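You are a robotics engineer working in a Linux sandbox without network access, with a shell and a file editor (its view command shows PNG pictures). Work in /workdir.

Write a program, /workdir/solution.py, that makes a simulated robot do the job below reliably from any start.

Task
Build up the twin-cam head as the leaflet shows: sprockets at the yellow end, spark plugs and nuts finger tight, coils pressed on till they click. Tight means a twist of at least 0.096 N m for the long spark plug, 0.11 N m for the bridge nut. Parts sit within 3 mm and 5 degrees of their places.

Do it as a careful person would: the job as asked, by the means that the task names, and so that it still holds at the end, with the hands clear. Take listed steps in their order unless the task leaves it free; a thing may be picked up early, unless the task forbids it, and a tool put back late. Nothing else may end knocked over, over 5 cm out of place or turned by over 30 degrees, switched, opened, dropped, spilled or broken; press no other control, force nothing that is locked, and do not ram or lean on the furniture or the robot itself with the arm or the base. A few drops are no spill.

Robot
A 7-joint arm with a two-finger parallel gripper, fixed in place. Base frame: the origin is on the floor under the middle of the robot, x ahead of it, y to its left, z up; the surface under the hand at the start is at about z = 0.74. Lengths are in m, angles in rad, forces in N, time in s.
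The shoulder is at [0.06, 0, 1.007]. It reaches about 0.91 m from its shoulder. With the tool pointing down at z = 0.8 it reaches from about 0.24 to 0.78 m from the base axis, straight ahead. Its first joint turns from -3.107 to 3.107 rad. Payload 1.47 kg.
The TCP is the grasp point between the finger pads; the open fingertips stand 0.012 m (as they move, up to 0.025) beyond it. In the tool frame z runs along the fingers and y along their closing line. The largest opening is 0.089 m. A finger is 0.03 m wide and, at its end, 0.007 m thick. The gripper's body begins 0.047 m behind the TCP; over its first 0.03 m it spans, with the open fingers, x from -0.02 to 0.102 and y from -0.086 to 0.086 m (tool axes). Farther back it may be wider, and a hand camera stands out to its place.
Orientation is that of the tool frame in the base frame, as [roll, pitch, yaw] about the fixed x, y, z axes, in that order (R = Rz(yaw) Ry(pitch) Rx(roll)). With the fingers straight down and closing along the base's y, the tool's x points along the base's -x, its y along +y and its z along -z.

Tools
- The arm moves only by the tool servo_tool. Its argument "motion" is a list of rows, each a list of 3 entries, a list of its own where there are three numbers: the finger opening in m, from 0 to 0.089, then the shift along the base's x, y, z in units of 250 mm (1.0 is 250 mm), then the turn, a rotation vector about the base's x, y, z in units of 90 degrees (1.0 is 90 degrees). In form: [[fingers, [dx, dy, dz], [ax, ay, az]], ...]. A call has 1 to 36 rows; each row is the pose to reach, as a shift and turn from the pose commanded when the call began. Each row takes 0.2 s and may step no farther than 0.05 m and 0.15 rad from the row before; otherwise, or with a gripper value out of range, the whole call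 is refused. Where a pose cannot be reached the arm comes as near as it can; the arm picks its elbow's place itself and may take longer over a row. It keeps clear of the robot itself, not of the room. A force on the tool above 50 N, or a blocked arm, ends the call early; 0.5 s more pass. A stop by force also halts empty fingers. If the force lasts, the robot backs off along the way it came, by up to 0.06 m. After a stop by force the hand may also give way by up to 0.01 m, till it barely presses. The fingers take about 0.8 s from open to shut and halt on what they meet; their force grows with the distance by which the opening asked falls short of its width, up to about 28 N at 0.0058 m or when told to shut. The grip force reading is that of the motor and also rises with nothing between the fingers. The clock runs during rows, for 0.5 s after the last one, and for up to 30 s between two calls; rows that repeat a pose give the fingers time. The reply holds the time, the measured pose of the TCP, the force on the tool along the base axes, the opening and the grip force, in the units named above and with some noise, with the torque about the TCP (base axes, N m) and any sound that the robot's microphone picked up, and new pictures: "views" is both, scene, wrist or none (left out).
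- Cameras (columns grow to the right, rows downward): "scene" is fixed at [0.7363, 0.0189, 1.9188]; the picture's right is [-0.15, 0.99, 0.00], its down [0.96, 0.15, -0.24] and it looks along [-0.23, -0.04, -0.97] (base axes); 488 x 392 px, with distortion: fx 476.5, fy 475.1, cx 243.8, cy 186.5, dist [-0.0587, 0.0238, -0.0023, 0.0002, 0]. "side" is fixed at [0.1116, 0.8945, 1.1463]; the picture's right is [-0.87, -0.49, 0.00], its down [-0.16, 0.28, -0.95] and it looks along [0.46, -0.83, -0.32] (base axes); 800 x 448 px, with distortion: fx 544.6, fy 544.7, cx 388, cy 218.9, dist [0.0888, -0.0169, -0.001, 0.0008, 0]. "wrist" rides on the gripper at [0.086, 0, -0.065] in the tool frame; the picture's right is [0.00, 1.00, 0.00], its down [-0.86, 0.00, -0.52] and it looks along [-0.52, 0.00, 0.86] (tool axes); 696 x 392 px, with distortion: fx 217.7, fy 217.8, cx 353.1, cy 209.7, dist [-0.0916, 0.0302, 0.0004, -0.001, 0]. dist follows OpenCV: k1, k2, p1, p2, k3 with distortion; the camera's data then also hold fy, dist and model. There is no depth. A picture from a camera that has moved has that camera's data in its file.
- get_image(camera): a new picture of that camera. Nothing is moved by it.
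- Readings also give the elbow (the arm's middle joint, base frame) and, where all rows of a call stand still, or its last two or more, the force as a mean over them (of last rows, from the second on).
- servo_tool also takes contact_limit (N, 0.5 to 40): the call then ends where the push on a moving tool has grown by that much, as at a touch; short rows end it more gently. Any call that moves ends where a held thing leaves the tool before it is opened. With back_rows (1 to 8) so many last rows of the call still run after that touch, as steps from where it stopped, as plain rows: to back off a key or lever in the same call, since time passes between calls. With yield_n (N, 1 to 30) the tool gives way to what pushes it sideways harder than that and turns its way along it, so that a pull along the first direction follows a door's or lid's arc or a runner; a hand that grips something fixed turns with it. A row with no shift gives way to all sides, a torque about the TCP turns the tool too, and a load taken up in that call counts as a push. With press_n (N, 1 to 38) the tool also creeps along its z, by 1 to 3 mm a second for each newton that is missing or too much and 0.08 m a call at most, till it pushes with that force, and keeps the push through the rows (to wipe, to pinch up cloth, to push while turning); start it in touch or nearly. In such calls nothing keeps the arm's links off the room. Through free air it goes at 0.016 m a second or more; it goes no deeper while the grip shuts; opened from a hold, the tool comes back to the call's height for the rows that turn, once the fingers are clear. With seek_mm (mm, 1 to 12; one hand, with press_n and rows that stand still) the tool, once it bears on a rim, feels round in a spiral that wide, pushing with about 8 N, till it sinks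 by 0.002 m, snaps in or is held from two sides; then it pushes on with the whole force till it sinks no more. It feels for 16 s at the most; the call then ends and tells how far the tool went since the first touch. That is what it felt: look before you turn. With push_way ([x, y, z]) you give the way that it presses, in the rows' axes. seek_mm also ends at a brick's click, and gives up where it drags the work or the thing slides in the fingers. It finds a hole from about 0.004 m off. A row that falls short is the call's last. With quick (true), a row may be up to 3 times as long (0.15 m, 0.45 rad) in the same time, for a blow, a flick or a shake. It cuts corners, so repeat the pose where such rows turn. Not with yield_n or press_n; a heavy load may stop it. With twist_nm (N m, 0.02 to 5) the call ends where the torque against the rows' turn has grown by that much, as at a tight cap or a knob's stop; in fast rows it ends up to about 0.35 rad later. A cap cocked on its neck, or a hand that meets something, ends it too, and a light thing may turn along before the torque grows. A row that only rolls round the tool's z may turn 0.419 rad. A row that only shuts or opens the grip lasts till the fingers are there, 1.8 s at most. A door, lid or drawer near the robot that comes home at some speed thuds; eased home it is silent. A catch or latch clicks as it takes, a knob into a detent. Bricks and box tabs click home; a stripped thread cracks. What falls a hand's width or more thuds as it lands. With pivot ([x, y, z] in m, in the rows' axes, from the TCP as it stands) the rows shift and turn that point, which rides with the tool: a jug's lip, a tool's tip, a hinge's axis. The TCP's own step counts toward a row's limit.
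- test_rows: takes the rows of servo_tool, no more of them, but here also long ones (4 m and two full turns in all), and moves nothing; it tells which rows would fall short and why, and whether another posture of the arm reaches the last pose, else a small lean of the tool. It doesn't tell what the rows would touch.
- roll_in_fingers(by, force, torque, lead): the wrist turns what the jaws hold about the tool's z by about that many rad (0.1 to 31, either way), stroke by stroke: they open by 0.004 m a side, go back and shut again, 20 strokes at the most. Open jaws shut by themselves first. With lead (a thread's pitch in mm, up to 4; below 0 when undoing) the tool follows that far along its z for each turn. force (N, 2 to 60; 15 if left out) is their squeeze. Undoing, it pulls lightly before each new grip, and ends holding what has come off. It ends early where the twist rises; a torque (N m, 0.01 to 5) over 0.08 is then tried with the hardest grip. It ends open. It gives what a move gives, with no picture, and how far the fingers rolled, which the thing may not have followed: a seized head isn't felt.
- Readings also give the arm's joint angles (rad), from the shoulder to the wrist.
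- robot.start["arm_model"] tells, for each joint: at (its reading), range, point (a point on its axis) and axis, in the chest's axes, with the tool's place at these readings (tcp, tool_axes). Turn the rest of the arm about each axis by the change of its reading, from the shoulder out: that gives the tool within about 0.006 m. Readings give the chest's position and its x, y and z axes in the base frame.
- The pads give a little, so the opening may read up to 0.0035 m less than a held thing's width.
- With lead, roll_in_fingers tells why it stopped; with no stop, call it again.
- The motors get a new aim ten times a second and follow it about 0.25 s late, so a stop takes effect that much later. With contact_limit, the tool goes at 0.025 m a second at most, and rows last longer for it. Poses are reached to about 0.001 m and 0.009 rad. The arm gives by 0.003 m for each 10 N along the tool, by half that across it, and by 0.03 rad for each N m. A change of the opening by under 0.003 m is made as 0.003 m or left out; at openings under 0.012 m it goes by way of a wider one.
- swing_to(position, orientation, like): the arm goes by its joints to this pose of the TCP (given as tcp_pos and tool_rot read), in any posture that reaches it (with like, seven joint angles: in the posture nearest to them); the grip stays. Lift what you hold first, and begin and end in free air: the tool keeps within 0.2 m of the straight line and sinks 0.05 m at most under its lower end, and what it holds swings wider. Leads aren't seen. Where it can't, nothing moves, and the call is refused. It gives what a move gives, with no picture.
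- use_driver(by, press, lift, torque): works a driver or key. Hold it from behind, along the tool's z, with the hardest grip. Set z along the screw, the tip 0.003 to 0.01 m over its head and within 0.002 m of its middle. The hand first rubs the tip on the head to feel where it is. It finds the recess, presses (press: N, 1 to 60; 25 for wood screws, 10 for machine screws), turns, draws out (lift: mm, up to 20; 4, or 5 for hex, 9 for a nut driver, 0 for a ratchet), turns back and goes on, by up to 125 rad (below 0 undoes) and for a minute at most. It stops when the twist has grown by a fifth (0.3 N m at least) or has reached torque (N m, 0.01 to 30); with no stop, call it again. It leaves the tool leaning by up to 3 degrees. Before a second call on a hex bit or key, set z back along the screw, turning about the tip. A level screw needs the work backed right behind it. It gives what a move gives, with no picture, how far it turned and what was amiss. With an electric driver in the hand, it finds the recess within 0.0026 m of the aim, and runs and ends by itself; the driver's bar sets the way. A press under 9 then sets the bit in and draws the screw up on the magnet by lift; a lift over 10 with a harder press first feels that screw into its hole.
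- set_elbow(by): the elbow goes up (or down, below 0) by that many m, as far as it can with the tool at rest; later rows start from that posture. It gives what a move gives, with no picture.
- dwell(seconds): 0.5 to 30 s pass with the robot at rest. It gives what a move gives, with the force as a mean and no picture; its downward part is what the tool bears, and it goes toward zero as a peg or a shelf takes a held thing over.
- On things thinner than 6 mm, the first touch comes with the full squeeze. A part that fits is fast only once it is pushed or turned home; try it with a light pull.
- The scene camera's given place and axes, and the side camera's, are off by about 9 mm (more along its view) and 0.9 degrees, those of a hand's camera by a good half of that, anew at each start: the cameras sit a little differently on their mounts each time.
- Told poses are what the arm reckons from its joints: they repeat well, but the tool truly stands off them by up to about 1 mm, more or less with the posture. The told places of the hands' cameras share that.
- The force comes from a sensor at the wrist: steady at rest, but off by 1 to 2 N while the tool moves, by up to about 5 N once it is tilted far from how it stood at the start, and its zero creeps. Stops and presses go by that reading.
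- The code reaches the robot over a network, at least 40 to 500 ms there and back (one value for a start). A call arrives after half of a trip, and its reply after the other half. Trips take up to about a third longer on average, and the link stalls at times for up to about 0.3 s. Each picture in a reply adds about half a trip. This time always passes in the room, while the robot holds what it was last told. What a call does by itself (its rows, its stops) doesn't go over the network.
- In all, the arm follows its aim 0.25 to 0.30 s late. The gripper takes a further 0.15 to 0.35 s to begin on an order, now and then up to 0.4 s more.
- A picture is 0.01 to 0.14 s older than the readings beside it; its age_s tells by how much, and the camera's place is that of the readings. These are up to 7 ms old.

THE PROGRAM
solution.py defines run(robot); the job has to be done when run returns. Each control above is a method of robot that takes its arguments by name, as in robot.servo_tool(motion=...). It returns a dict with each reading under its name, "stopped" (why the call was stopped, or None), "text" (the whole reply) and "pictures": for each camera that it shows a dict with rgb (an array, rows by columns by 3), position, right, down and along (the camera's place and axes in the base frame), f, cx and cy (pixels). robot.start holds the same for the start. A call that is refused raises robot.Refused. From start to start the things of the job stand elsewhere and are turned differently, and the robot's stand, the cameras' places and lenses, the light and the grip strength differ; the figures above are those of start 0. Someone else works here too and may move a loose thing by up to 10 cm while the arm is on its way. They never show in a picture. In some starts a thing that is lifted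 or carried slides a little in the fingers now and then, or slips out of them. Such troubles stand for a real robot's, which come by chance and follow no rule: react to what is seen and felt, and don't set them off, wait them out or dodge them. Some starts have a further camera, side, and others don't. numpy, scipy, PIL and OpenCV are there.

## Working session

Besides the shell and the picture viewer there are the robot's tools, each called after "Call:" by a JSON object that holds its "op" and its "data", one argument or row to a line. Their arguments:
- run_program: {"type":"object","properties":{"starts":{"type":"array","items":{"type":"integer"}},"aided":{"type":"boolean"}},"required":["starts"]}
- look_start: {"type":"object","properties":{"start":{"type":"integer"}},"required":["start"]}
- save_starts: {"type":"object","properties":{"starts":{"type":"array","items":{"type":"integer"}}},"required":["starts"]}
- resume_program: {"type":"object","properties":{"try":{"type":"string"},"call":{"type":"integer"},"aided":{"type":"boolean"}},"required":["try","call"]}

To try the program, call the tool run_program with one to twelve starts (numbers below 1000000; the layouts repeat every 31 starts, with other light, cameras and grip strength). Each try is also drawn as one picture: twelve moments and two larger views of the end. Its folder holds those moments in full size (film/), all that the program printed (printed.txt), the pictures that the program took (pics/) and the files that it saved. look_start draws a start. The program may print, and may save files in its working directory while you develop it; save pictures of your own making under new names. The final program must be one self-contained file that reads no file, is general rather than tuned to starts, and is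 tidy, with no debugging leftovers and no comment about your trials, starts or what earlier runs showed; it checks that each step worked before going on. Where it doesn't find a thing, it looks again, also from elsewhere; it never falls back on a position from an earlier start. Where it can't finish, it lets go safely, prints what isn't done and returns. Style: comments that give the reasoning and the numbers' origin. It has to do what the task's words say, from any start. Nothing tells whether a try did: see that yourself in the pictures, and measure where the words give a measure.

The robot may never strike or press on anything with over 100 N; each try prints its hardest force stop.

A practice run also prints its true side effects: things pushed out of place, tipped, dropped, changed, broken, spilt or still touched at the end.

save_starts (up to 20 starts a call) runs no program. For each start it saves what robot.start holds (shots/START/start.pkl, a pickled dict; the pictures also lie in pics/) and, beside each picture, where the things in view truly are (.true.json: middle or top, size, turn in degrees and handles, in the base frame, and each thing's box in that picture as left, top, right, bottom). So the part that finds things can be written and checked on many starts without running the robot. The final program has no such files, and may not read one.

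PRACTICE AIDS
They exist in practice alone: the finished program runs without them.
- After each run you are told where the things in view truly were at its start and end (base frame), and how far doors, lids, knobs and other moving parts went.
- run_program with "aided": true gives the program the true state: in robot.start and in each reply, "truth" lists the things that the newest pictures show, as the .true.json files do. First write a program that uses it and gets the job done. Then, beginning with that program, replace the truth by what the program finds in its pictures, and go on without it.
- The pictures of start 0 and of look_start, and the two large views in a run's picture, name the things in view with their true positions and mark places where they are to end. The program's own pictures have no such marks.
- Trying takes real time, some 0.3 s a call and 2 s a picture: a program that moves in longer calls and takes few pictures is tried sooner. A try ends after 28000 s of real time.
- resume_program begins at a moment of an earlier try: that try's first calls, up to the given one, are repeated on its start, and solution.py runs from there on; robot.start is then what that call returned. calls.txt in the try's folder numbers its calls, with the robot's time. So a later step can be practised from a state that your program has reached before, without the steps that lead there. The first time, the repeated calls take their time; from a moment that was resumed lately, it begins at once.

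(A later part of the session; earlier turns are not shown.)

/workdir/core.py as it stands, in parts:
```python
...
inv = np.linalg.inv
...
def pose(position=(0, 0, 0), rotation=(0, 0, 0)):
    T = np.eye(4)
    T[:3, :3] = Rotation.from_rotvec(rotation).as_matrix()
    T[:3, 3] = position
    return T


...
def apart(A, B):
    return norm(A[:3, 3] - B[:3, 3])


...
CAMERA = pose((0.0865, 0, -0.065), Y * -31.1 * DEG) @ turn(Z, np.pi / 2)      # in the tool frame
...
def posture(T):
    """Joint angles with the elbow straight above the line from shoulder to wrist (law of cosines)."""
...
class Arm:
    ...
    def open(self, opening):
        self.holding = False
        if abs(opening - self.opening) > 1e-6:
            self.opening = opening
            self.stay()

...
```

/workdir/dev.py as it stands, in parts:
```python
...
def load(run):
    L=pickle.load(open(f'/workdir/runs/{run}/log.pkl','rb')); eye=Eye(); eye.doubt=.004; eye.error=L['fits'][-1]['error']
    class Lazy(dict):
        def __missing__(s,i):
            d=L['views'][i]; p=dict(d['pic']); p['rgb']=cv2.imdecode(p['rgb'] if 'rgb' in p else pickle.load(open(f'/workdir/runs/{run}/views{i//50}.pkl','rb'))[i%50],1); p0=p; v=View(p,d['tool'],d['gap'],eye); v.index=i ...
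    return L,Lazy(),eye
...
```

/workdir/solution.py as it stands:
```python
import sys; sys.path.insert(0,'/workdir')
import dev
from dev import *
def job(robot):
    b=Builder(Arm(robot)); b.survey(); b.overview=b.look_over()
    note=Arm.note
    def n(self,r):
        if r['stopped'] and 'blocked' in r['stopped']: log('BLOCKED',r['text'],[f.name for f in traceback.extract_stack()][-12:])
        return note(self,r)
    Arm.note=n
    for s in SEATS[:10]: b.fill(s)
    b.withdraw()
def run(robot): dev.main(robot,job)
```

Call:
{"op": "run_program", "data": {
  "starts": [125],
  "aided": true
}}

```text
start 125: the program ran to its end; ended at 864 s after 401 calls; force stops 0; side effects: none; picture: runs/049_start125/film.png
truly, at the start (base frame, m): bucket tappet middle [0.371, 0.338, 0.753], turned -77.0 degrees; bucket tappet middle [0.709, 0.154, 0.753], turned -45.0 degrees; bucket tappet middle [0.698, 0.011, 0.753], turned -105.0 degrees; bucket tappet middle [0.467, 0.156, 0.753], turned -4.0 degrees; bucket tappet middle [0.329, 0.176, 0.753], turned -127.0 degrees; bucket tappet middle [0.717, 0.424, 0.753], turned 92.0 degrees; bucket tappet middle [0.347, 0.425, 0.753], turned -121.0 degrees; bucket tappet middle [0.633, 0.48, 0.753], turned 103.0 degrees; inlet camshaft middle [0.503, -0.357, 0.783], turned -89.0 degrees; exhaust camshaft middle [0.676, -0.405, 0.768], turned 140.0 degrees; cam bridge middle [0.388, 0.045, 0.752], turned -168.0 degrees; cam bridge middle [0.434, 0.265, 0.752], turned -83.0 degrees; long spark plug middle [0.376, -0.191, 0.788], turned -86.0 degrees; long spark plug middle [0.379, -0.251, 0.788], turned -86.0 degrees; pencil coil middle [0.377, -0.318, 0.799], turned -86.0 degrees; pencil coil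 middle [0.325, -0.395, 0.754], turned 58.0 degrees
truly, at the end (base frame, m): bucket tappet middle [0.475, 0.058, 0.819], turned 163.0 degrees; bucket tappet middle [0.565, -0.022, 0.819], turned -75.0 degrees; bucket tappet middle [0.565, 0.022, 0.819], turned -150.0 degrees; bucket tappet middle [0.475, 0.022, 0.819], turned -109.0 degrees; bucket tappet middle [0.475, -0.022, 0.819], turned -157.0 degrees; bucket tappet middle [0.475, -0.058, 0.819], turned 134.0 degrees; bucket tappet middle [0.565, 0.058, 0.819], turned -106.0 degrees; bucket tappet middle [0.565, -0.058, 0.819], turned -17.0 degrees; inlet camshaft middle [0.503, -0.357, 0.783], turned -89.0 degrees; exhaust camshaft middle [0.676, -0.405, 0.768], turned 140.0 degrees; cam bridge middle [0.388, 0.045, 0.752], turned -168.0 degrees; cam bridge middle [0.434, 0.265, 0.752], turned -83.0 degrees; long spark plug middle [0.52, 0.04, 0.848], turned -56.0 degrees; long spark plug middle [0.52, -0.04, 0.848], turned -41.0 degrees; pencil coil middle [0.377, -0.318, 0.799], turned -86.0 degrees; pencil coil middle [0.325, -0.395, 0.754], turned 58.0 degrees
tappet: the tappet is not where it was expected
```

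```bash
cd /workdir && python3 - <<'E'
from dev import *
import glob,re,json
def lst(run):
    fs=sorted(glob.glob(f'/workdir/runs/{run}/pics/*_wrist.json'),key=lambda f:int(re.findall(r'(\d+)_wrist',f)[0])); out=[]
    for f in fs:
        p=json.load(open(f)); C=pose(p['position']); C[:3,:3]=Rotation.from_matrix(np.transpose([p[k] for k in('right','down','along')])).as_matrix()
        out.append((int(re.findall(r'(\d+)_wrist',f)[0]),C@inv(CAMERA)))
    return out
A,B=lst('048_start125'),lst('049_start125')
print(A[-1][0],A[0][0],A[1][0])
for n,T in A:
    if n<470 and min(apart(T,U) for m,U in B)>.004: print(n,np.round(T[:3,3],3),np.round(T[:3,2],2),np.round(posture(T),2))
E
grep -n "TROUBLE" -B8 -A6 runs/049_start125/log.txt | cut -c1-150 | grep -v " fit "
```

```text
959 0 2
429 [ 0.47  -0.315  0.904] [ 0.41 -0.31 -0.86] [-0.66  0.01  0.    2.48  0.    0.11  0.  ]
431 [ 0.525 -0.316  0.898] [-0.03 -0.3  -0.95] [-0.46  0.3   0.    1.93  0.    0.76 -0.08]
433 [ 0.465 -0.327  0.895] [ 0.24 -0.27 -0.93] [-0.64  0.07  0.    2.32  0.    0.39  1.25]
436 [ 0.502 -0.338  0.86 ] [ 0.  0. -1.] [-0.65  0.4   0.    1.83  0.    0.91  0.9 ]
444 [ 0.501 -0.338  0.83 ] [-0.    0.01 -1.  ] [-0.66  0.45  0.    1.85  0.    0.85  0.89]
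446 [0.475 0.001 0.888] [-0.  0. -1.] [ 0.   -0.07  0.    2.36  0.    0.85  1.57]
455 [0.491 0.    0.964] [ 0.05 -0.   -1.  ] [ 0.   -0.16  0.    2.24  0.    1.01  0.  ]
459 [ 0.649 -0.39   0.893] [ 0.43 -0.28 -0.86] [-0.59  0.57  0.    1.7   0.    0.33 -0.  ]
461 [ 0.628 -0.429  0.87 ] [ 0.6   0.03 -0.8 ] [-0.83  0.71  0.    1.58  0.    0.33  0.28]
464 [ 0.673 -0.349  0.87 ] [ 0.26 -0.58 -0.77] [-0.34  0.68  0.    1.67  0.    0.21 -0.31]
467 [ 0.655 -0.391  0.846] [ 0.09 -0.07 -0.99] [-0.58  0.91  0.    1.06  0.    1.06  0.12]
206-   found F_TAPPET [0.4    0.3388 0.7529] z[-0. -0.  1.] x[ 0.97  0.23 -0.  ] 0.53
207->> take F_TAPPET [0.4    0.3388 0.7529] z[-0. -0.  1.] x[ 0.97  0.23 -0.  ] hand[ 0. -0. -1.] twist 2 mounts True 653
208-  look 72 take 661 [0.4001 0.3384 0.8416] q [ 0.52  0.21  0.27  2.18 -0.09  0.76  0.09]
210-   shut  [0.3998 0.3388 0.782 ] gap 0.0 F [0.6, 0.4, 0.4] T [-0.07, 0.11, -0.01]  ['mean force: [0.49, 0.34, 0.38]']
211:!! TROUBLE take the tappet is not where it was expected 672
212->> free_hand  672
213->> search tappet F_TAPPET [0.4    0.3388 0.7529] z[-0. -0.  1.] x[ 0.97  0.23 -0.  ] 672
214-  look 73 <lambda> 676 [0.3713 0.3109 0.9706] q [ 0.61 -0.41  0.19  2.65  0.19  0.36 -0.13]
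215-  look 74 search 679 [0.3975 0.373  0.8536] q [ 0.67  0.11  0.11  2.55 -0.31 -0.06  0.26]
216->> examine TAPPET [0.4251 0.403  0.7537] z[0. 0. 1.] x[1. 0. 0.] 679
217-  look 75 examine 682 [0.3997 0.4026 0.8174] q [ 1.    0.33 -0.04  2.13 -0.56  0.59  0.47]
```

```bash
cd /workdir; cat build.sh; wc -l src/*.py core.py solution.py; cat src/d_arm.py
```

```text
#!/bin/sh
cd /workdir && cat src/[a-z]_*.py > core.py
   178 src/a_geometry.py
   333 src/b_models.py
   311 src/c_vision.py
   221 src/d_arm.py
   264 src/e_bench.py
   222 src/e_finder.py
   281 src/f_grips.py
   389 src/g_job.py
  2199 core.py
    13 solution.py
  4411 total


# ---------------------------------------------------------------- the arm

SHOULDER = np.array([0.06, 0.0, 1.007])
UPPER_ARM, FOREARM, REACH = 0.298, 0.351, 0.91      # lengths are from the robot's arm model
WRIST_BEHIND, WRIST_BESIDE = 0.247, 0.076           # from the TCP and the tool's axis
EASY_TWIST, FULL_TWIST = 152, 173                   # degrees; near the last joint's end at 175 the elbow swings out
CAMERA = pose((0.0865, 0, -0.065), Y * -31.1 * DEG) @ turn(Z, np.pi / 2)      # in the tool frame


def outward(T):
    return unit((T[:3, 3] - SHOULDER) * (1, 1, 0))


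def bearing(T):
    return np.arctan2(T[1, 3] - SHOULDER[1], T[0, 3] - SHOULDER[0])


def twist(T):
    """About the last joint's angle: 0 with the camera on the side away from the robot."""
    ahead = unit(np.cross(T[:3, 2], np.cross(Z, outward(T))))
    return np.arctan2(-T[:3, 1] @ ahead, T[:3, 0] @ ahead)


def wrist(T):
    """From the shoulder to the wrist joint."""
    return T[:3, 3] - SHOULDER - WRIST_BEHIND * T[:3, 2] + WRIST_BESIDE * unit(np.cross(np.cross(Z, outward(T)), T[:3, 2]))


def overreach(T):
    """1 if the pose is too far out, -1 if the elbow would fold back toward the post behind the robot, else 0."""
    x, y, z = apply(inv(T), SHOULDER)       # at full stretch the wrist joint lies on the shoulder's side of the hand
    if np.hypot(z + WRIST_BEHIND, np.hypot(x, y) - WRIST_BESIDE) > UPPER_ARM + FOREARM - 0.011:
        return 1
    span = wrist(T)
    return -int(span @ outward(T) < 0.1 + 0.5 * max(span[2], 0) or span[0] < 0.02)


def posture(T):
    """Joint angles with the elbow straight above the line from shoulder to wrist (law of cosines)."""
    span, out = wrist(T), outward(T)
    length, slope = norm(span), np.arctan2(span @ out, span[2])
    at_shoulder, at_wrist = (np.arccos(np.clip((a * a + length ** 2 - b * b) / (2 * a * length), -1, 1))
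                             for a, b in ((UPPER_ARM, FOREARM), (FOREARM, UPPER_ARM)))
    second, fourth = slope - at_shoulder - 0.177, at_shoulder + at_wrist + 0.4      # both links are cranked
    sixth = np.arctan2(T[:3, 2] @ out, T[2, 2]) % (2 * np.pi) - second - fourth
    return [float(q) for q in (np.arctan2(span[1], span[0]), second, 0, fourth, 0, sixth, twist(T))]


def arm_points(T):
    """Points along the underside of the wrist joint and the forearm, which come low when the hand leans outward."""
    second = posture(T)[1] + 0.177
    elbow = UPPER_ARM * (np.sin(second) * outward(T) + np.cos(second) * Z)
    beside = np.cross(Z, outward(T))
    return np.vstack([SHOULDER + np.linspace(wrist(T), elbow, 8) + offset
                      for offset in (-0.055 * Z, 0.07 * beside - 0.03 * Z, -0.07 * beside - 0.03 * Z)])


def in_reach(T, most_twist=EASY_TWIST):
    """A sideways lean uses up some of the last joint's range.

    To bend the wrist far backward, the arm winds its other joints up to their ends."""
    sideways = np.arcsin(abs(T[:3, 2] @ np.cross(Z, outward(T))))
    return overreach(T) == 0 and abs(twist(T)) + sideways < most_twist * DEG and posture(T)[5] > -0.4


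def is_approachable(T, most_twist):
    return all(in_reach(near, most_twist) for near in (T, raised(T, 40), T @ shift(z=-60)))


def within_reach(T):
    """The pose, drawn in or out no more than the reach asks."""
    for _ in range(60):
        if not overreach(T):
            break
        T = pose(-0.005 * overreach(T) * outward(T)) @ T
    return T


def climb(T, height):
    """Waypoints from T up to a height, as straight as the reach allows."""
    path = [T]
    while path[-1][2, 3] < height - 1e-6:
        path.append(within_reach(raised(path[-1], min(40, (height - path[-1][2, 3]) / MM))))
    return path


def about_base(angle):
    return pose(SHOULDER) @ turn(Z, angle) @ pose(-SHOULDER)


def untwisted(T):
    """The pose with the first and the last joint at 0."""
    return about_base(-bearing(T)) @ T @ turn(Z, -twist(T))


def blend(A, B, share, first_joint):
    """A pose between A and B as the joints pass it, which is never across the last joint's end."""
    return (about_base(first_joint) @ between(untwisted(A), untwisted(B), share)
            @ turn(Z, twist(A) + share * (twist(B) - twist(A))))


def arc(A, B):
    """Waypoints from A to B, round the base."""
    steps = apart(A, B) / 0.035, abs(twist(B) - twist(A)) / 0.25, norm(spin(untwisted(A), untwisted(B))) / 0.12
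    return [blend(A, B, s, bearing(A) + s * (bearing(B) - bearing(A))) for s in np.linspace(0, 1, int(max(steps)) + 2)[1:]]


class Arm:
    """The robot's controls, with poses as matrices. Rows are steps from the measured pose, which takes out sag."""

    def __init__(self, robot):
        self.robot, self.eye = robot, Eye()
        self.opening = OPEN         # as asked for
        self.holding = False
        self.heard = ""
        self.note(robot.start)

    def note(self, reply):
        self.reply, self.gap = reply, reply["finger_gap"]
        self.tool = pose(reply["tcp_pos"], Rotation.from_euler("xyz", reply["tool_rot"]).as_rotvec())
        self.heard += "".join(line for line in reply["text"].splitlines() if line.startswith("heard"))
        if self.holding and (self.gap < 0.004 or "left the tool" in reply["text"]):
            self.holding = False
            raise Trouble("it slipped out of the fingers")
        return reply["stopped"]

    def call(self, control, **arguments):
        """Returns why the call was stopped, if it was."""
        try:
            return self.note(getattr(self.robot, control)(**arguments))
        except self.robot.Refused as refusal:
            raise Short(str(refusal)) from None

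    def send(self, poses, origin, openings=None, **options):
        openings = openings or [self.opening] * len(poses)
        rows = [[float(opening), ((T[:3, 3] - origin[:3, 3]) / 0.25).tolist(), (spin(origin, T) / (np.pi / 2)).tolist()]
                for opening, T in zip(openings, poses)]
        self.opening = openings[-1]
        return self.call("servo_tool", motion=rows, **options)

    def stay(self, rows=1, **options):
        return self.send([self.tool] * rows, self.tool, **options)

    def rows_along(self, waypoints, speed):
        poses = [self.tool]
        for target in waypoints:
            start = poses[-1]
            count = int(max(apart(start, target) / (0.2 * speed), norm(spin(start, target)) / 0.13)) + 1
            poses += [between(start, target, i / count) for i in range(1, count + 1)]
        return poses

    def move(self, *waypoints, speed=0.2, look=False):
        """Goes through free air; anything that ends it early is trouble. May return a picture from the end."""
        poses = self.rows_along(waypoints, speed) + [waypoints[-1]]
        for i in range(0, len(poses) - 1, 22):
            views = "wrist" if look and i + 23 >= len(poses) else "none"
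            stopped = self.send(poses[i + 1:i + 23], poses[i], views=views)
            if stopped:
                raise Trouble(stopped)
            if "out of reach" in self.reply["text"]:
                raise Short("the arm fell short")
        return self.view() if look else None

    def rise(self, height):
        """Goes up. A wrist that has wandered to a joint's end does not follow rows, and is unwound by a swing."""
        path = climb(self.tool, height)
        if len(path) > 1:
            try:
                self.move(*path[1:])
            except Short:
                self.swing(path[-1])

    def back_off(self, mm=30):
        """Draws the fingers back along themselves, and then up."""
        clear = within_reach(self.tool @ shift(z=-mm))
        with suppress(Short):
            self.move(*climb(clear, self.tool[2, 3] + 0.07), speed=0.12)

    def settle(self, target):
        """Goes to the pose and takes out what the arm misses it by."""
        for _ in range(3):
            if apart(self.tool, target) < 0.0003 and norm(spin(self.tool, target)) < 0.004:
                break
            self.move(target, speed=0.08)

    def feel(self, *waypoints, force=5):
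        """Creeps along the waypoints; tells whether it touched something on the way.

        Steel meeting steel gives a blow of about 2 N for each mm/s."""
        poses = self.rows_along(waypoints, 0.018)
        return bool(self.send(poses[:0:-(1 + len(poses) // 36)][::-1], self.tool, contact_limit=force))

    def swing(self, target):
        """Goes by the joints, into the upright elbow posture: a long run of rows lets the elbow wander."""
        where = dict(position=target[:3, 3].tolist(), orientation=Rotation.from_matrix(target[:3, :3]).as_euler("xyz").tolist())
        for wish in (dict(like=posture(target)), {}):
            with suppress(Short):
                stopped = self.call("swing_to", **where, **wish)
                if stopped:
                    raise Trouble(stopped)
                return
        self.move(*arc(self.tool, target))

    def open(self, opening):
        self.holding = False
        if abs(opening - self.opening) > 1e-6:
            self.opening = opening
            self.stay()

    def shut(self):
        self.open(0.0)
        self.holding = self.gap > 0.004

    def view(self):
        return View(self.reply["pictures"]["wrist"], self.tool, self.gap, self.eye)

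    def look(self):
        self.stay(views="wrist")
        return self.view()
```

```bash
cd /workdir; grep -n "class Short" -B6 -A4 src/*.py; grep -n "Short" src/*.py; cat src/g_job.py
```

```text
src/a_geometry.py-25-
src/a_geometry.py-26-
src/a_geometry.py-27-class Trouble(Exception):
src/a_geometry.py-28-    """A step did not work out."""
src/a_geometry.py-29-
src/a_geometry.py-30-
src/a_geometry.py:31:class Short(Trouble):
src/a_geometry.py-32-    """The arm could not take a pose from the posture it was in."""
src/a_geometry.py-33-
src/a_geometry.py-34-
src/a_geometry.py-35-class Gone(Trouble):
src/a_geometry.py:31:class Short(Trouble):
src/d_arm.py:134:            raise Short(str(refusal)) from None
src/d_arm.py:163:                raise Short("the arm fell short")
src/d_arm.py:172:            except Short:
src/d_arm.py:178:        with suppress(Short):
src/d_arm.py:199:            with suppress(Short):
src/e_bench.py:55:            with suppress(Short):
src/e_bench.py:121:        with suppress(Short):
src/e_bench.py:140:                with suppress(Short):
src/e_finder.py:119:        """Short edges tell a tilt only to some 7 degrees, so a thing that matches about as well on a face stands on it."""


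# ---------------------------------------------------------------- the job

class Builder(Planner):
    def __init__(self, arm):
        super().__init__(arm)
        self.held = self.grip = None        # the thing keeps the pose that it was taken from
        self.lost = None                    # as it was last seen

    def choose(self, seat):
        """The thing to go for: one that lies on the head, else the nearest that can go straight to the seat."""
        if not self.loose(seat.part) and not self.search(seat.part):
            raise Missing(f"no {seat.part.name} is to be seen")
        things = sorted(self.loose(seat.part), key=lambda thing: apart(thing.pose, self.head.pose @ seat.pose))
        for suits in (self.is_over_head, lambda thing: self.mounting_grip(thing, seat),
                      lambda thing: any(self.picks(thing, grips_for(thing))), lambda thing: True):
            for thing in filter(suits, things):
                return thing
        return None

    def take(self, thing, grip, views):
        arm, opening = self.arm, (grip.width + grip.spare) * MM
        thing.tried.append(thing.pose @ grip.tool)
        self.travel(thing.pose @ grip.tool @ shift(z=-60), opening)
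        view = arm.look()
        if self.matched(thing, thing, [view], 3)[0] > 0.3:
            thing.pose = self.matched(thing, thing, views + [view], 2)[1].pose
        elif len(thing.tried) == 1 and not thing.kind.stances:
            raise Trouble(f"the {thing.kind.name} has been moved")
        tool = thing.pose @ grip.tool
        arm.move(tool @ shift(z=-45), speed=0.1)
        if arm.feel(tool):
            if apply(inv(arm.tool), tool[:3, 3])[2] > 0.0015:
                raise Trouble(f"the fingers touched something beside the {thing.kind.name}")
            grip = replace(grip, tool=grip.tool @ shift(z=-2))      # they only brushed what it lies on
            tool = thing.pose @ grip.tool
        arm.settle(tool)
        arm.shut()
        gap = arm.gap / MM
        if abs(gap - grip.width) > grip.slack:
            arm.open(opening)
            raise Gone(thing) if gap < 4 else Trouble(f"the fingers shut to {gap:.0f} mm on the {thing.kind.name}")
        self.things.remove(thing)
        self.hold(thing, grip)
        # What has slid while it was drawn out may still stick in its rack, and would drag that along.
        self.check_grip(arm.move(*climb(tool, tool[2, 3] + 0.014 + self.depth_in_holder(tool)), speed=0.15, look=True))
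        if thing.part is PLUG and arm.gap / MM < gap - 1:
            raise Trouble("the spark plug has slid down to its terminal")

    def depth_in_holder(self, tool):
        """In a rack or cradle the held thing lies below their tops."""
        return np.clip(self.sunk(apply(tool, self.carried), self.relief()), 0, 0.045)

    def hold(self, thing, grip):
        self.held, self.grip = thing, grip
        slides = (0, PLUG_SLIDE) if thing.part is PLUG else (0,)
        self.carried = np.vstack([apply(inv(grip.tool) @ shift(z=-mm), thing.part.hull) for mm in slides])

    def let_go(self, by, T):
        thing = self.held
        thing.kind, thing.pose = FALLEN[thing.part], T
        self.things.append(thing)
        self.held = self.carried = None
        self.arm.open(min(self.arm.gap + by * MM, OPEN))
        return thing

    def put_down(self, goal):
        tool = goal @ self.grip.tool
        self.carry(raised(tool, 12 + self.depth_in_holder(tool) / MM))
        self.arm.feel(raised(tool, -4), force=4)
        self.let_go(self.grip.spare, goal)
        self.arm.back_off()

    def shove(self, thing):
        arm, path = self.arm, self.way_to_shove(thing)
        if path is None:
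            thing.refusals += 1
            raise Trouble(f"there is no way to take the {thing.kind.name}")
        thing.tried.append(path[0])
        self.travel(path[0] @ shift(z=-60), 0.0)
        if not arm.feel(path[0]):
            arm.feel(path[-1], force=8)
            thing.kind, thing.pose = FALLEN[thing.part], pose((arm.tool - path[0])[:3, 3]) @ thing.pose
        arm.move(arm.tool @ shift(z=-60), speed=0.08)
        arm.back_off()

    def check_grip(self, view):
        """Things may slide between the pads: downward, round the closing line, and a camshaft round its length.

        One picture tells that to about 2 mm and 3 degrees, unless the fingers hide too much; the rest is left to the touch."""
        tool, kind = self.arm.tool, FALLEN[self.held.part]
        if kind.part in (PLUG, TAPPET, NUT):
            return
        pads, T = tool @ shift(z=TIP - 8), tool @ inv(self.grip.tool)
        rolls = kind.part in CAMSHAFTS and self.grip.mounts
        guesses = [raised(T, -mm) for mm in range(-5, 31 if kind.part is COIL else 11, 5)]
        guesses += [pads @ turn(Y, angle * DEG) @ inv(pads) @ T for angle in both(6, 12)]
        guesses += [T @ turn(X, angle * DEG) for angle in both(25) * rolls]
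        _, unmoved = fit(kind, T, [view], loose=(0.7, 0.5, 0.7, 0, 1, 0), axes=pads, start=2)
        found, share = max((fit(kind, guess, [view], loose=(3, 0.5, 3, 8 * rolls, 5, 0), axes=pads, start=5)
                            for guess in guesses), key=lambda result: result[1])
        is_clearly_better = share > max(unmoved + (0.04 if rolls else 0.2), 0.55)
        if is_clearly_better and (apart(found, T) > 0.002 or norm(spin(found, T)) > 3 * DEG):
            self.hold(self.held, replace(self.grip, tool=inv(found) @ tool))

    def insert(self, seat):
        """Lowers the held thing onto its seat by touch; where it stops on a rim, the hand feels round for the way in."""
        arm, T = self.arm, self.way_onto(seat, self.grip)
        if T is None:
            raise Trouble("there is no room for the hand at the seat")
        self.check_grip(self.carry(raised(T @ self.grip.tool, seat.entry + 10)))
        goal = T @ self.grip.tool
        arm.move(raised(goal, seat.entry + 6), speed=0.08)
        arm.feel(raised(goal, seat.entry + 3), raised(goal, -6))
        if arm.tool[2, 3] - goal[2, 3] > min(2, seat.entry / 2) * MM:
            arm.stay(2, press_n=8, seek_mm=4, push_way=[0, 0, -1])
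            arm.feel(raised(arm.tool, -6 - (arm.tool[2, 3] - goal[2, 3]) / MM))
        height = (arm.tool[2, 3] - goal[2, 3]) / MM
        if not -5 < height < max(2.5, seat.entry / 2):
            arm.move(raised(arm.tool, seat.entry + 12 - height), speed=0.08)
            raise Trouble(f"the {seat.part.name} stops {height:.0f} mm from its seat")
        if seat.part is NUT:        # it sits loosely on the stud's tip till its thread has caught
            self.held.rolled = np.clip(2.6 - twist(arm.tool), 0.2, 2)
            arm.send(arm.rows_along([arm.tool @ turn(Z, self.held.rolled)], 0.1)[1:], arm.tool, press_n=3)
        felt = arm.tool @ inv(self.grip.tool)
        self.let_go(seat.release, pose((*felt[:2, 3], T[2, 3]), Z * heading(T))).seat = seat

    def bring(self, seat):
        """Puts a thing on the seat or, if it lies badly for that, turns it or lays it handier."""
        thing = self.choose(seat)
        if thing is None:           # the search found it in a seat
            return
        views = self.locate(thing)
        if thing.seat:
            return
        grip = self.mounting_grip(thing, seat)
        if grip:
            self.take(thing, grip, views)
            return self.insert(seat)
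        grip, goal = self.moving_grip(thing, seat)
        if grip:
            self.take(thing, grip, views)
            thing.tried.append(goal)
            return self.put_down(goal)
        self.shove(thing)

    def free_sector(self, thing, centre, gap):
        """The longest stroke round the centre that meets nothing: the hand's offset from it, and the twists at both ends.

        Beside a sprocket the fingers' corners pass only if the nut sits off their middle. The lightest touch would
        turn the camshaft, so the margin is the widest that leaves a whole stroke."""
        twists, offsets, solids = np.arange(-152, 153, 4) * DEG, (0, 5, -5), self.obstacles(thing)
        rooms = np.array([[self.room(centre @ turn(Z, a - twist(centre)) @ shift(x=offset), gap, solids)[0] for a in twists]
                          for offset in offsets])
        for margin in np.arange(2, -1.1, -0.5) * MM:
            strokes = [(offset, low, high) for offset, clear in zip(offsets, rooms > margin)
                       for low, high in twists[np.flatnonzero(np.diff(np.r_[0, clear, 0])).reshape(-1, 2) - (0, 1)]
                       if high - low > WHOLE_STROKE]
            if strokes:
                return max(strokes, key=lambda s: s[2] - s[1] - abs(s[1] + s[2]) / 200 - abs(s[0]) / 15)
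        raise Trouble("there is no room to turn the fingers")

    def stroke(self, back, ahead, gap, limit):
        """Goes back with open fingers and ahead with shut ones; tells whether the twist reached the limit, if there is one."""
        arm = self.arm
        back, ahead = back + back[-1:], ahead + ahead[-1:]      # quick rows cut corners
        opened, shut = [gap * MM] * len(back), [0.0] * len(ahead)
        if limit:
            stopped = arm.send(back, back[0], opened, quick=True) or arm.send(ahead, ahead[0], shut, twist_nm=limit)
        else:
            stopped = arm.send(back + ahead, back[0], opened + shut, quick=True)
        if stopped and "torque" not in stopped:
            raise Trouble(stopped)
        return bool(stopped)

    def screw(self, thing):
        """Runs a plug or nut down its thread by its hexagon: quickly, and the last 2 rad slowly, till the twist rises.

        Pads that chatter over the corners pass on only about 0.1 N m, and twice that on the flats,
        so one more whole stroke follows."""
        arm, (turns, tips, gap) = self.arm, THREADS[thing.part]
        length, seat = 2 * np.pi * turns, self.head.pose @ thing.seat.pose
        top = raised(pose((*thing.pose[:2, 3], seat[2, 3])), tips + TIP) @ DOWN
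        offset, low, high = self.free_sector(thing, raised(top, -turns * PITCH), gap)

        def at(angle, rolled):
            return raised(top, -min(rolled, length) * PITCH / (2 * np.pi)) @ turn(Z, angle - twist(top)) @ shift(x=offset)

        start = at((low + high) / 2, thing.rolled)
        if apart(arm.tool, start @ shift(x=-offset)) > 0.005 or arm.tool[2, 2] > -0.995:
            arm.back_off()
            self.travel(raised(start, 65), (gap + 2) * MM)
            if arm.feel(start):
                raise Trouble(f"the fingers touched something beside the {thing.kind.name}")
        origin, is_home = arm.tool, False
        while thing.rolled < 1.7 * length:
            is_quick, now = thing.rolled < length - 2.7, twist(origin)
            first = low + (now - low) % (np.pi / 3)     # where the pads meet the flats again
            if high - first < (0.7 if is_quick else WHOLE_STROKE):
                first = low
            angle = min(high - first, length - 2 - thing.rolled if is_quick else WHOLE_STROKE)
            back = [at(a, thing.rolled) for a in np.linspace(now, first, int(abs(now - first) / 0.4) + 2)[1:]]
            ahead = [at(first + a, thing.rolled + a) for a in np.linspace(0, angle, int(angle / (0.4 if is_quick else 0.07)) + 2)]
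            has_risen = self.stroke([origin] + back, ahead, gap, None if is_quick else MOST_TWIST if is_home else HOME_TWIST)
            if arm.gap < 0.007:
                raise Gone(thing)
            if is_home:
                thing.pose = raised(seat, -turns * PITCH)
                return arm.open(gap * MM)
            # The thread now holds the hand, so what it misses its pose by is not sag, and must not be made up for.
            origin, is_home = arm.tool if has_risen else ahead[-1], has_risen
            thing.rolled += angle
            # The arm gives by 0.15 mm for each N across it, so the push along the closing line tells how far it is off.
            top[:3, 3] += origin[:3, 1] * (origin[:3, 1] @ arm.reply["wrist_force"]) * 0.15 * MM / 2
        raise Trouble("the thread does not come tight")

    def turn_coil(self, coil, off):
        """Takes the coil's head as if it stood off by that angle and turns it back; tells whether the pads had its flats.

        Given a moment, they square it up from some 10 degrees. Beyond that they stop on its corners,
        and a quarter turn off, a finger comes down on the connector."""
        arm, T = self.arm, self.head.pose @ coil.seat.pose @ turn(Z, off)
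        tools = [T @ grip.tool for grip in grips_for(coil) if grip.cost == 0]
        strokes = [(tool, tool @ turn(Z, np.clip(twist(tool) + off, -2.6, 2.6) - twist(tool))) for tool in tools]
        tool, end = min(strokes, key=lambda stroke: max(abs(twist(at)) for at in stroke))
        self.travel(raised(tool, 45), 0.046)
        if not arm.feel(tool):
            arm.open(0.0)
            arm.stay(2)
        if arm.gap < COIL_FLATS:
            arm.move(*arc(arm.tool, end))
            arm.settle(end)
            coil.pose = arm.tool @ inv(tool) @ T
        had_flats = arm.gap < COIL_FLATS
        arm.open(0.046)
        arm.back_off()
        return had_flats

    def line_up(self, coil):
        """Turns the loose coil on its plug till the connector points the right way; after the click it is locked.

        Pictures tell its yaw only to 6 degrees, but it comes out of the pads true to 1. So it is turned at least once,
        and after that the pictures need only show that the connector is on the right side."""
        goal, is_square = self.head.pose @ coil.seat.pose, False
        for _ in range(4):
            views = [self.look_at(apply(goal, 0.03 * Z), goal[:3, :3] @ way, 0.17) for way in ((0.6, 0.5, 1), (0.6, -0.5, 1))]
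            share, found = self.matched(Thing(STANDING_COIL, coil.pose), coil, views, 4)
            if share < 0.3:
                self.confirm(coil)
            self.adopt(coil, found, views)
            off = wrapped(heading(coil.pose) - heading(goal))
            if is_square and abs(off) < 30 * DEG:
                return
            had_flats = any(self.turn_coil(coil, off + skew * DEG) for skew in (0, -14, 14, 90))
            is_square = had_flats and norm(spin(coil.pose, goal)) < 2 * DEG
        raise Trouble("the coil does not line up")

    def press_on(self, coil):
        """Presses the coil home with the shut fingertips, no harder than it takes: pads on its sides would slide."""
        arm = self.arm
        top = pose(apply(self.head.pose @ coil.seat.pose, (47 + TIP) * MM * Z), Z * bearing(coil.pose)) @ DOWN
        self.travel(raised(top, 30), 0.0)
        arm.feel(raised(top, -6))
        arm.heard = ""
        for force in (15, 23, 31, 38):
            arm.stay(6, press_n=force)
            coil.has_clicked = "snap" in arm.heard or "click" in arm.heard
            if coil.has_clicked:
                return arm.back_off()
        raise Trouble("the coil does not click")

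    def turn_by_sprocket(self, cam, angle):
        """Pinches the sprocket's top 6 mm and leans the hand round with it, within the 18 degrees between nut and bridge."""
        arm, axle = self.arm, self.head.pose @ cam.seat.pose
        pinch = min((shift(x=115, z=SPROCKET - 6 + TIP) @ turn(Z, a * DEG) @ DOWN for a in both(90)), key=lambda T: abs(twist(axle @ T)))
        leans = np.copysign(5 * DEG, cam.seat.pose[1, 3]) + np.linspace(-0.5, 0.5, 9) * np.clip(angle, -18 * DEG, 18 * DEG)
        path = [axle @ turn(X, lean) @ pinch for lean in leans]
        self.travel(path[0] @ shift(z=-30), 0.013)
        if not arm.feel(path[0]):
            arm.open(0.0)
            arm.move(*path[1:])
            arm.open(0.013)
        arm.back_off()

    def level_lobes(self, cam):
        """A camshaft turns freely. If its lobes' noses no longer lie level, which pictures tell to a degree, it is turned back."""
        goal = self.head.pose @ cam.seat.pose
        guesses = [Thing(cam.kind, goal @ turn(X, a * DEG)) for a in [0] + both(12, 24, 36)]
        for _ in range(6):
            views = [self.look_at(apply(goal, 0.045 * end * X), goal[:3, :3] @ (0.8 * end, side, 1), 0.15)
                     for end, side in ((-1, -0.4), (-1, 0.4), (1, 0.4), (1, -0.4))]
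            _, found = max((self.matched(guess, cam, views, 3, (2, 1, 1, 10, 0, 0)) for guess in guesses), key=lambda match: match[0])
            angle = spin(found.pose, goal) @ goal[:3, 0]
            if abs(angle) < 3.2 * DEG:
                return
            self.turn_by_sprocket(cam, angle)
        raise Trouble(f"the lobes of the {cam.kind.name} do not lie level")

    def confirm(self, thing):
        """Looks whether a thing that was let go on its seat sits there, the right way up."""
        seat = thing.seat
        views = [self.look_over()] + self.look_round(thing, (90,))
        share, found = self.matched(thing, thing, views, 4, (2, 2, 3, 0, 0, 1))
        if thing.part is TAPPET:
            found.pose = turned_to_shim(found.pose, views)
        if thing.part in CAMSHAFTS:
            found.pose = turned_to_sprocket(found.pose, views)
        if share < 0.4 or not self.sits(found, seat):
            thing.seat = None
            self.examine(thing, views)
            if thing.seat is not seat:
                raise Trouble(f"the {thing.kind.name} does not sit")
        return views[0]

    def finish(self, thing):
        if thing.part in THREADS:
            self.screw(thing)
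        self.arm.back_off(60 if thing.part is COIL else 30)     # fingers that rise any nearer catch under a coil's head
        if thing.part is COIL and not thing.has_clicked:
            self.line_up(thing)
            self.press_on(thing)
        self.overview = self.look_over() if thing.part in (PLUG, NUT, COIL) else self.confirm(thing)

    def free_hand(self):
        """After trouble: a thing that is still held goes back to where it came from, and the hand draws clear."""
        arm = self.arm
        if self.held and arm.holding:
            return self.put_down(self.held.pose)
        if self.held:
            self.lost = Thing(FALLEN[self.held.part], arm.tool @ inv(self.grip.tool))
            self.held = self.carried = None
        if arm.opening == 0:
            arm.open(min(arm.gap + 0.008, OPEN))
        if not self.is_clear([arm.tool], 0.015):
            arm.back_off()

    def fill(self, seat):
        """Tries till the seat is filled. What goes missing is looked for at once, as it may lie in the way."""
        went_well = True
        for _ in range(20):
            try:
                if not went_well:
                    self.free_hand()
                went_well = True
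                if self.lost:
                    lost, self.lost = self.lost, None
                    self.search(lost.part, lost)
                if not self.on(seat):
                    self.bring(seat)
                if self.on(seat):
                    return self.finish(self.on(seat))
            except Trouble as trouble:
                print(f"{seat.part.name}: {trouble}")
                went_well = False
                if isinstance(trouble, Gone):
                    self.things.remove(trouble.thing)
                    self.lost = trouble.thing
        raise Trouble(f"giving up on the {seat.part.name}")

    def withdraw(self):
        """Lets go of whatever is held, no higher than on what is beneath it, and takes the hand up."""
        with suppress(Trouble):
            self.free_hand()
        with suppress(Trouble):
            if self.held and self.arm.holding:
                self.arm.feel(raised(self.arm.tool, (self.table - self.arm.tool[2, 3]) / MM), force=4)
                self.let_go(10, self.arm.tool @ inv(self.grip.tool))
        with suppress(Trouble):
            self.arm.rise(self.table + 0.3)


def run(robot):
    builder = Builder(Arm(robot))
    undone = [seat.part.name for seat in SEATS] + ["levelling the cam lobes"]
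    try:
        builder.survey()
        builder.overview = builder.look_over()
        for seat in SEATS:
            builder.fill(seat)
            undone.pop(0)
        for seat in SEATS:
            if seat.part in CAMSHAFTS:
                builder.level_lobes(builder.on(seat))
        undone.pop(0)
    except Exception as reason:         # whatever went wrong, the hand has to end safe
        print(reason)
    builder.withdraw()
    print("Not done: " + ", ".join(undone) if undone else "The head is built up.")
```

```bash
cd /workdir; sed -n 40,150p src/e_bench.py; ls -d runs/*start125* */*start125* 2>/dev/null
```

```text
        solids = self.obstacles() + [box((0, 2000), (-2000, 2000), (0, self.table / MM))]
        return all(distance(apply(T, points), solids, margin).min() >= margin for T in path)

    def travel(self, target, opening=None):
        """Goes the direct way where that is short and clear, else up, across by the joints, and down.

        The fingers are set first, as the room at the target was reckoned for that opening."""
        arm = self.arm
        if opening not in (None, arm.opening):
            if not self.is_clear([arm.tool], 0.008, opening):
                arm.rise(self.table + 0.25)
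            arm.open(opening)
        direct = arc(arm.tool, target)
        wandered = max(abs(arm.reply["joint angles"][k]) for k in (2, 4)) > 1       # both are 0 with the elbow upright
        if apart(arm.tool, target) < 0.22 and not wandered and not any(map(overreach, direct)) and self.is_clear(direct, 0.012):
            with suppress(Short):
                return arm.move(*direct)
        # At 0.29 m over the table all but the leaflet is passed; go higher till that is too.
        for height in self.table + np.arange(0.29, 0.46, 0.04):
            up, down = climb(arm.tool, height), climb(target, height)[::-1]
            if self.is_clear(arc(up[-1], down[0]), 0.03):
                break
        arm.rise(height)
        arm.swing(down[0])
        if len(down) > 1:
            arm.move(*down[1:], speed=0.15)

    def relief(self, but=None):
        """How high (m over the table) things stand on each cell of the plan."""
        points = skin(self.obstacles(but), 0.003)
        tops = np.zeros(self.plan.shape, np.float32)
        np.maximum.at(tops, self.plan.cells(points), points[:, 2] - self.table)
        return widened(tops, Plan.CELL)

    def sunk(self, points, tops):
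        """By how much the points would have to rise to rest on the relief."""
        return np.max(tops[self.plan.cells(points)] + self.table - points[:, 2])

    def route(self, start, goal, tops):
        """The way over the table along which a fall does least harm: over open mat, and onto the head from its nearest side."""
        step = 6
        radius = norm(self.plan.grid - SHOULDER[:2], axis=-1)
        risk = (1 + 100 * widened(tops, 0.025) + 30 * np.maximum(widened(tops, 0.11) - 0.07, 0)
                + 20 * widened(np.float32(~self.mat), 0.06) + 10 * ((radius < 0.3) | (radius > 0.68)))[::step, ::step]
        index = np.arange(risk.size).reshape(risk.shape)
        pairs = [(index[1:], index[:-1], 1), (index[:, 1:], index[:, :-1], 1),
                 (index[1:, 1:], index[:-1, :-1], 2 ** 0.5), (index[1:, :-1], index[:-1, 1:], 2 ** 0.5)]
        a, b, length = np.hstack([np.broadcast_arrays(a.ravel(), b.ravel(), length) for a, b, length in pairs])
        a, b = a.astype(int), b.astype(int)
        graph = sparse.csr_matrix((length * (risk.flat[a] + risk.flat[b]), (a, b)), (risk.size, risk.size))
        first, last = index[tuple(cells // step for cells in self.plan.cells(np.array([start, goal])))]
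        toward_goal = dijkstra(graph, directed=False, indices=last, return_predecessors=True)[1]
        nodes = [first]
        while nodes[-1] != last:
            nodes.append(toward_goal[nodes[-1]])
        corners = ndimage.gaussian_filter1d(self.plan.grid[::step, ::step].reshape(-1, 2)[nodes], 1.5, axis=0, mode="nearest")
        return np.vstack([start[:2], corners[2:-2], goal[:2]])

    def carry(self, target):
        """Takes the held thing to the pose just over whatever is beneath, so that it has not far to fall if it slips.

        Returns a picture from there."""
        arm, tops = self.arm, self.relief()
        start, centre = arm.tool, self.carried.mean(0)
        corners = self.route(apply(start, centre), apply(target, centre), tops)
        run = np.r_[0, np.cumsum(norm(np.diff(corners, axis=0), axis=1))] + 1e-9 * np.arange(len(corners))
        turning = abs(twist(target) - twist(start)) + norm(spin(*map(untwisted, (start, target))))
        shares = np.linspace(0, 1, int(max(run[-1] / 0.028, turning / 0.1)) + 2)
        tops, points = widened(tops, 0.01), np.vstack([*hand_points(round(arm.gap / MM)), self.carried])
        path, heights = [], []
        for share in shares:
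            x, y = (np.interp(share * run[-1], run, corners[:, k]) for k in (0, 1))
            T = blend(start, target, share, np.arctan2(y - SHOULDER[1], x - SHOULDER[0]))
            T[:3, 3] += (x, y, self.table) - apply(T, centre)
            path.append(T)
            heights.append(T[2, 3] + self.sunk(apply(T, points), tops) + 0.014)
        heights[0], heights[-1] = max(heights[0], start[2, 3]), max(heights[-1], target[2, 3])
        # The arm cuts corners, so each rise is kept for a step longer and left by a slope.
        reach = np.abs(shares[:, None] - shares) * (len(shares) - 1)
        heights = np.max(heights - 0.045 * np.maximum(reach - 1, 0), axis=1)
        path = [within_reach(raised(T, (height - T[2, 3]) / MM)) for T, height in zip(path, heights)]
        with suppress(Short):
            arm.move(*climb(start, heights[0]), speed=0.15)
            return arm.move(*path, target, look=True)
        self.travel(target)
        return arm.look()

    def look_at(self, point, wanted=Z, range_=0.19):
        """A picture of the point, from as near the wanted direction as there is reach, room and a free line of sight."""
        directions = [Z] + [np.array([np.sin(t) * np.cos(a), np.sin(t) * np.sin(a), np.cos(t)])
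                            for t in np.array([14, 28, 42]) * DEG for a in np.arange(12) * 30 * DEG]
        options = sorted(product(directions, (1, 1.25, 1.5, 1.9), (0, 1, -1)),
                         key=lambda o: norm(o[0] - unit(wanted)) + 0.7 * o[1] + 0.1 * abs(o[2]))
        missed = []
        for direction, farther, roll in options:
            T = aimed(point, direction, range_ * farther, roll)
            if not in_reach(T) or any(norm(wrist(T) - wrist(other)) < 0.06 for other in missed):
                continue
            sight = point + direction * np.arange(0.045, range_, 0.01)[:, None]
            if distance(sight, self.obstacles()).min() > 0.006 and self.is_clear([T], 0.025, OPEN):
                with suppress(Short):
                    self.travel(T, OPEN)
                    return self.arm.look()
                missed.append(T)
        raise Trouble("there is no place to look from")

    def sweep(self, offset=0):
        """Pictures of the whole table, from two arcs round the robot; the hand stays above the leaflet's top."""
        side = 1 if self.arm.tool[1, 3] > 0 else -1
        views = []
        for radius, lean, bearings in ((0.58, 0, (56, 28, 0, -28, -56)), (0.48, 14, (-60, -30, 0, 30, 60))):
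runs/048_start125
runs/048_start125
runs/049_start125
runs/049_start125
```

```bash
cd /workdir; ./build.sh; timeout 300 python3 mock.py 017_start1 2>&1 | tail -4; cp core.py solution.py; cp -r src src_050; python3 -m pyflakes solution.py 2>/dev/null | head; wc -l solution.py
```

```text
coil: the coil does not line up
giving up on the coil
Not done: coil, levelling the cam lobes
sim 3377 real 63
2199 solution.py
```

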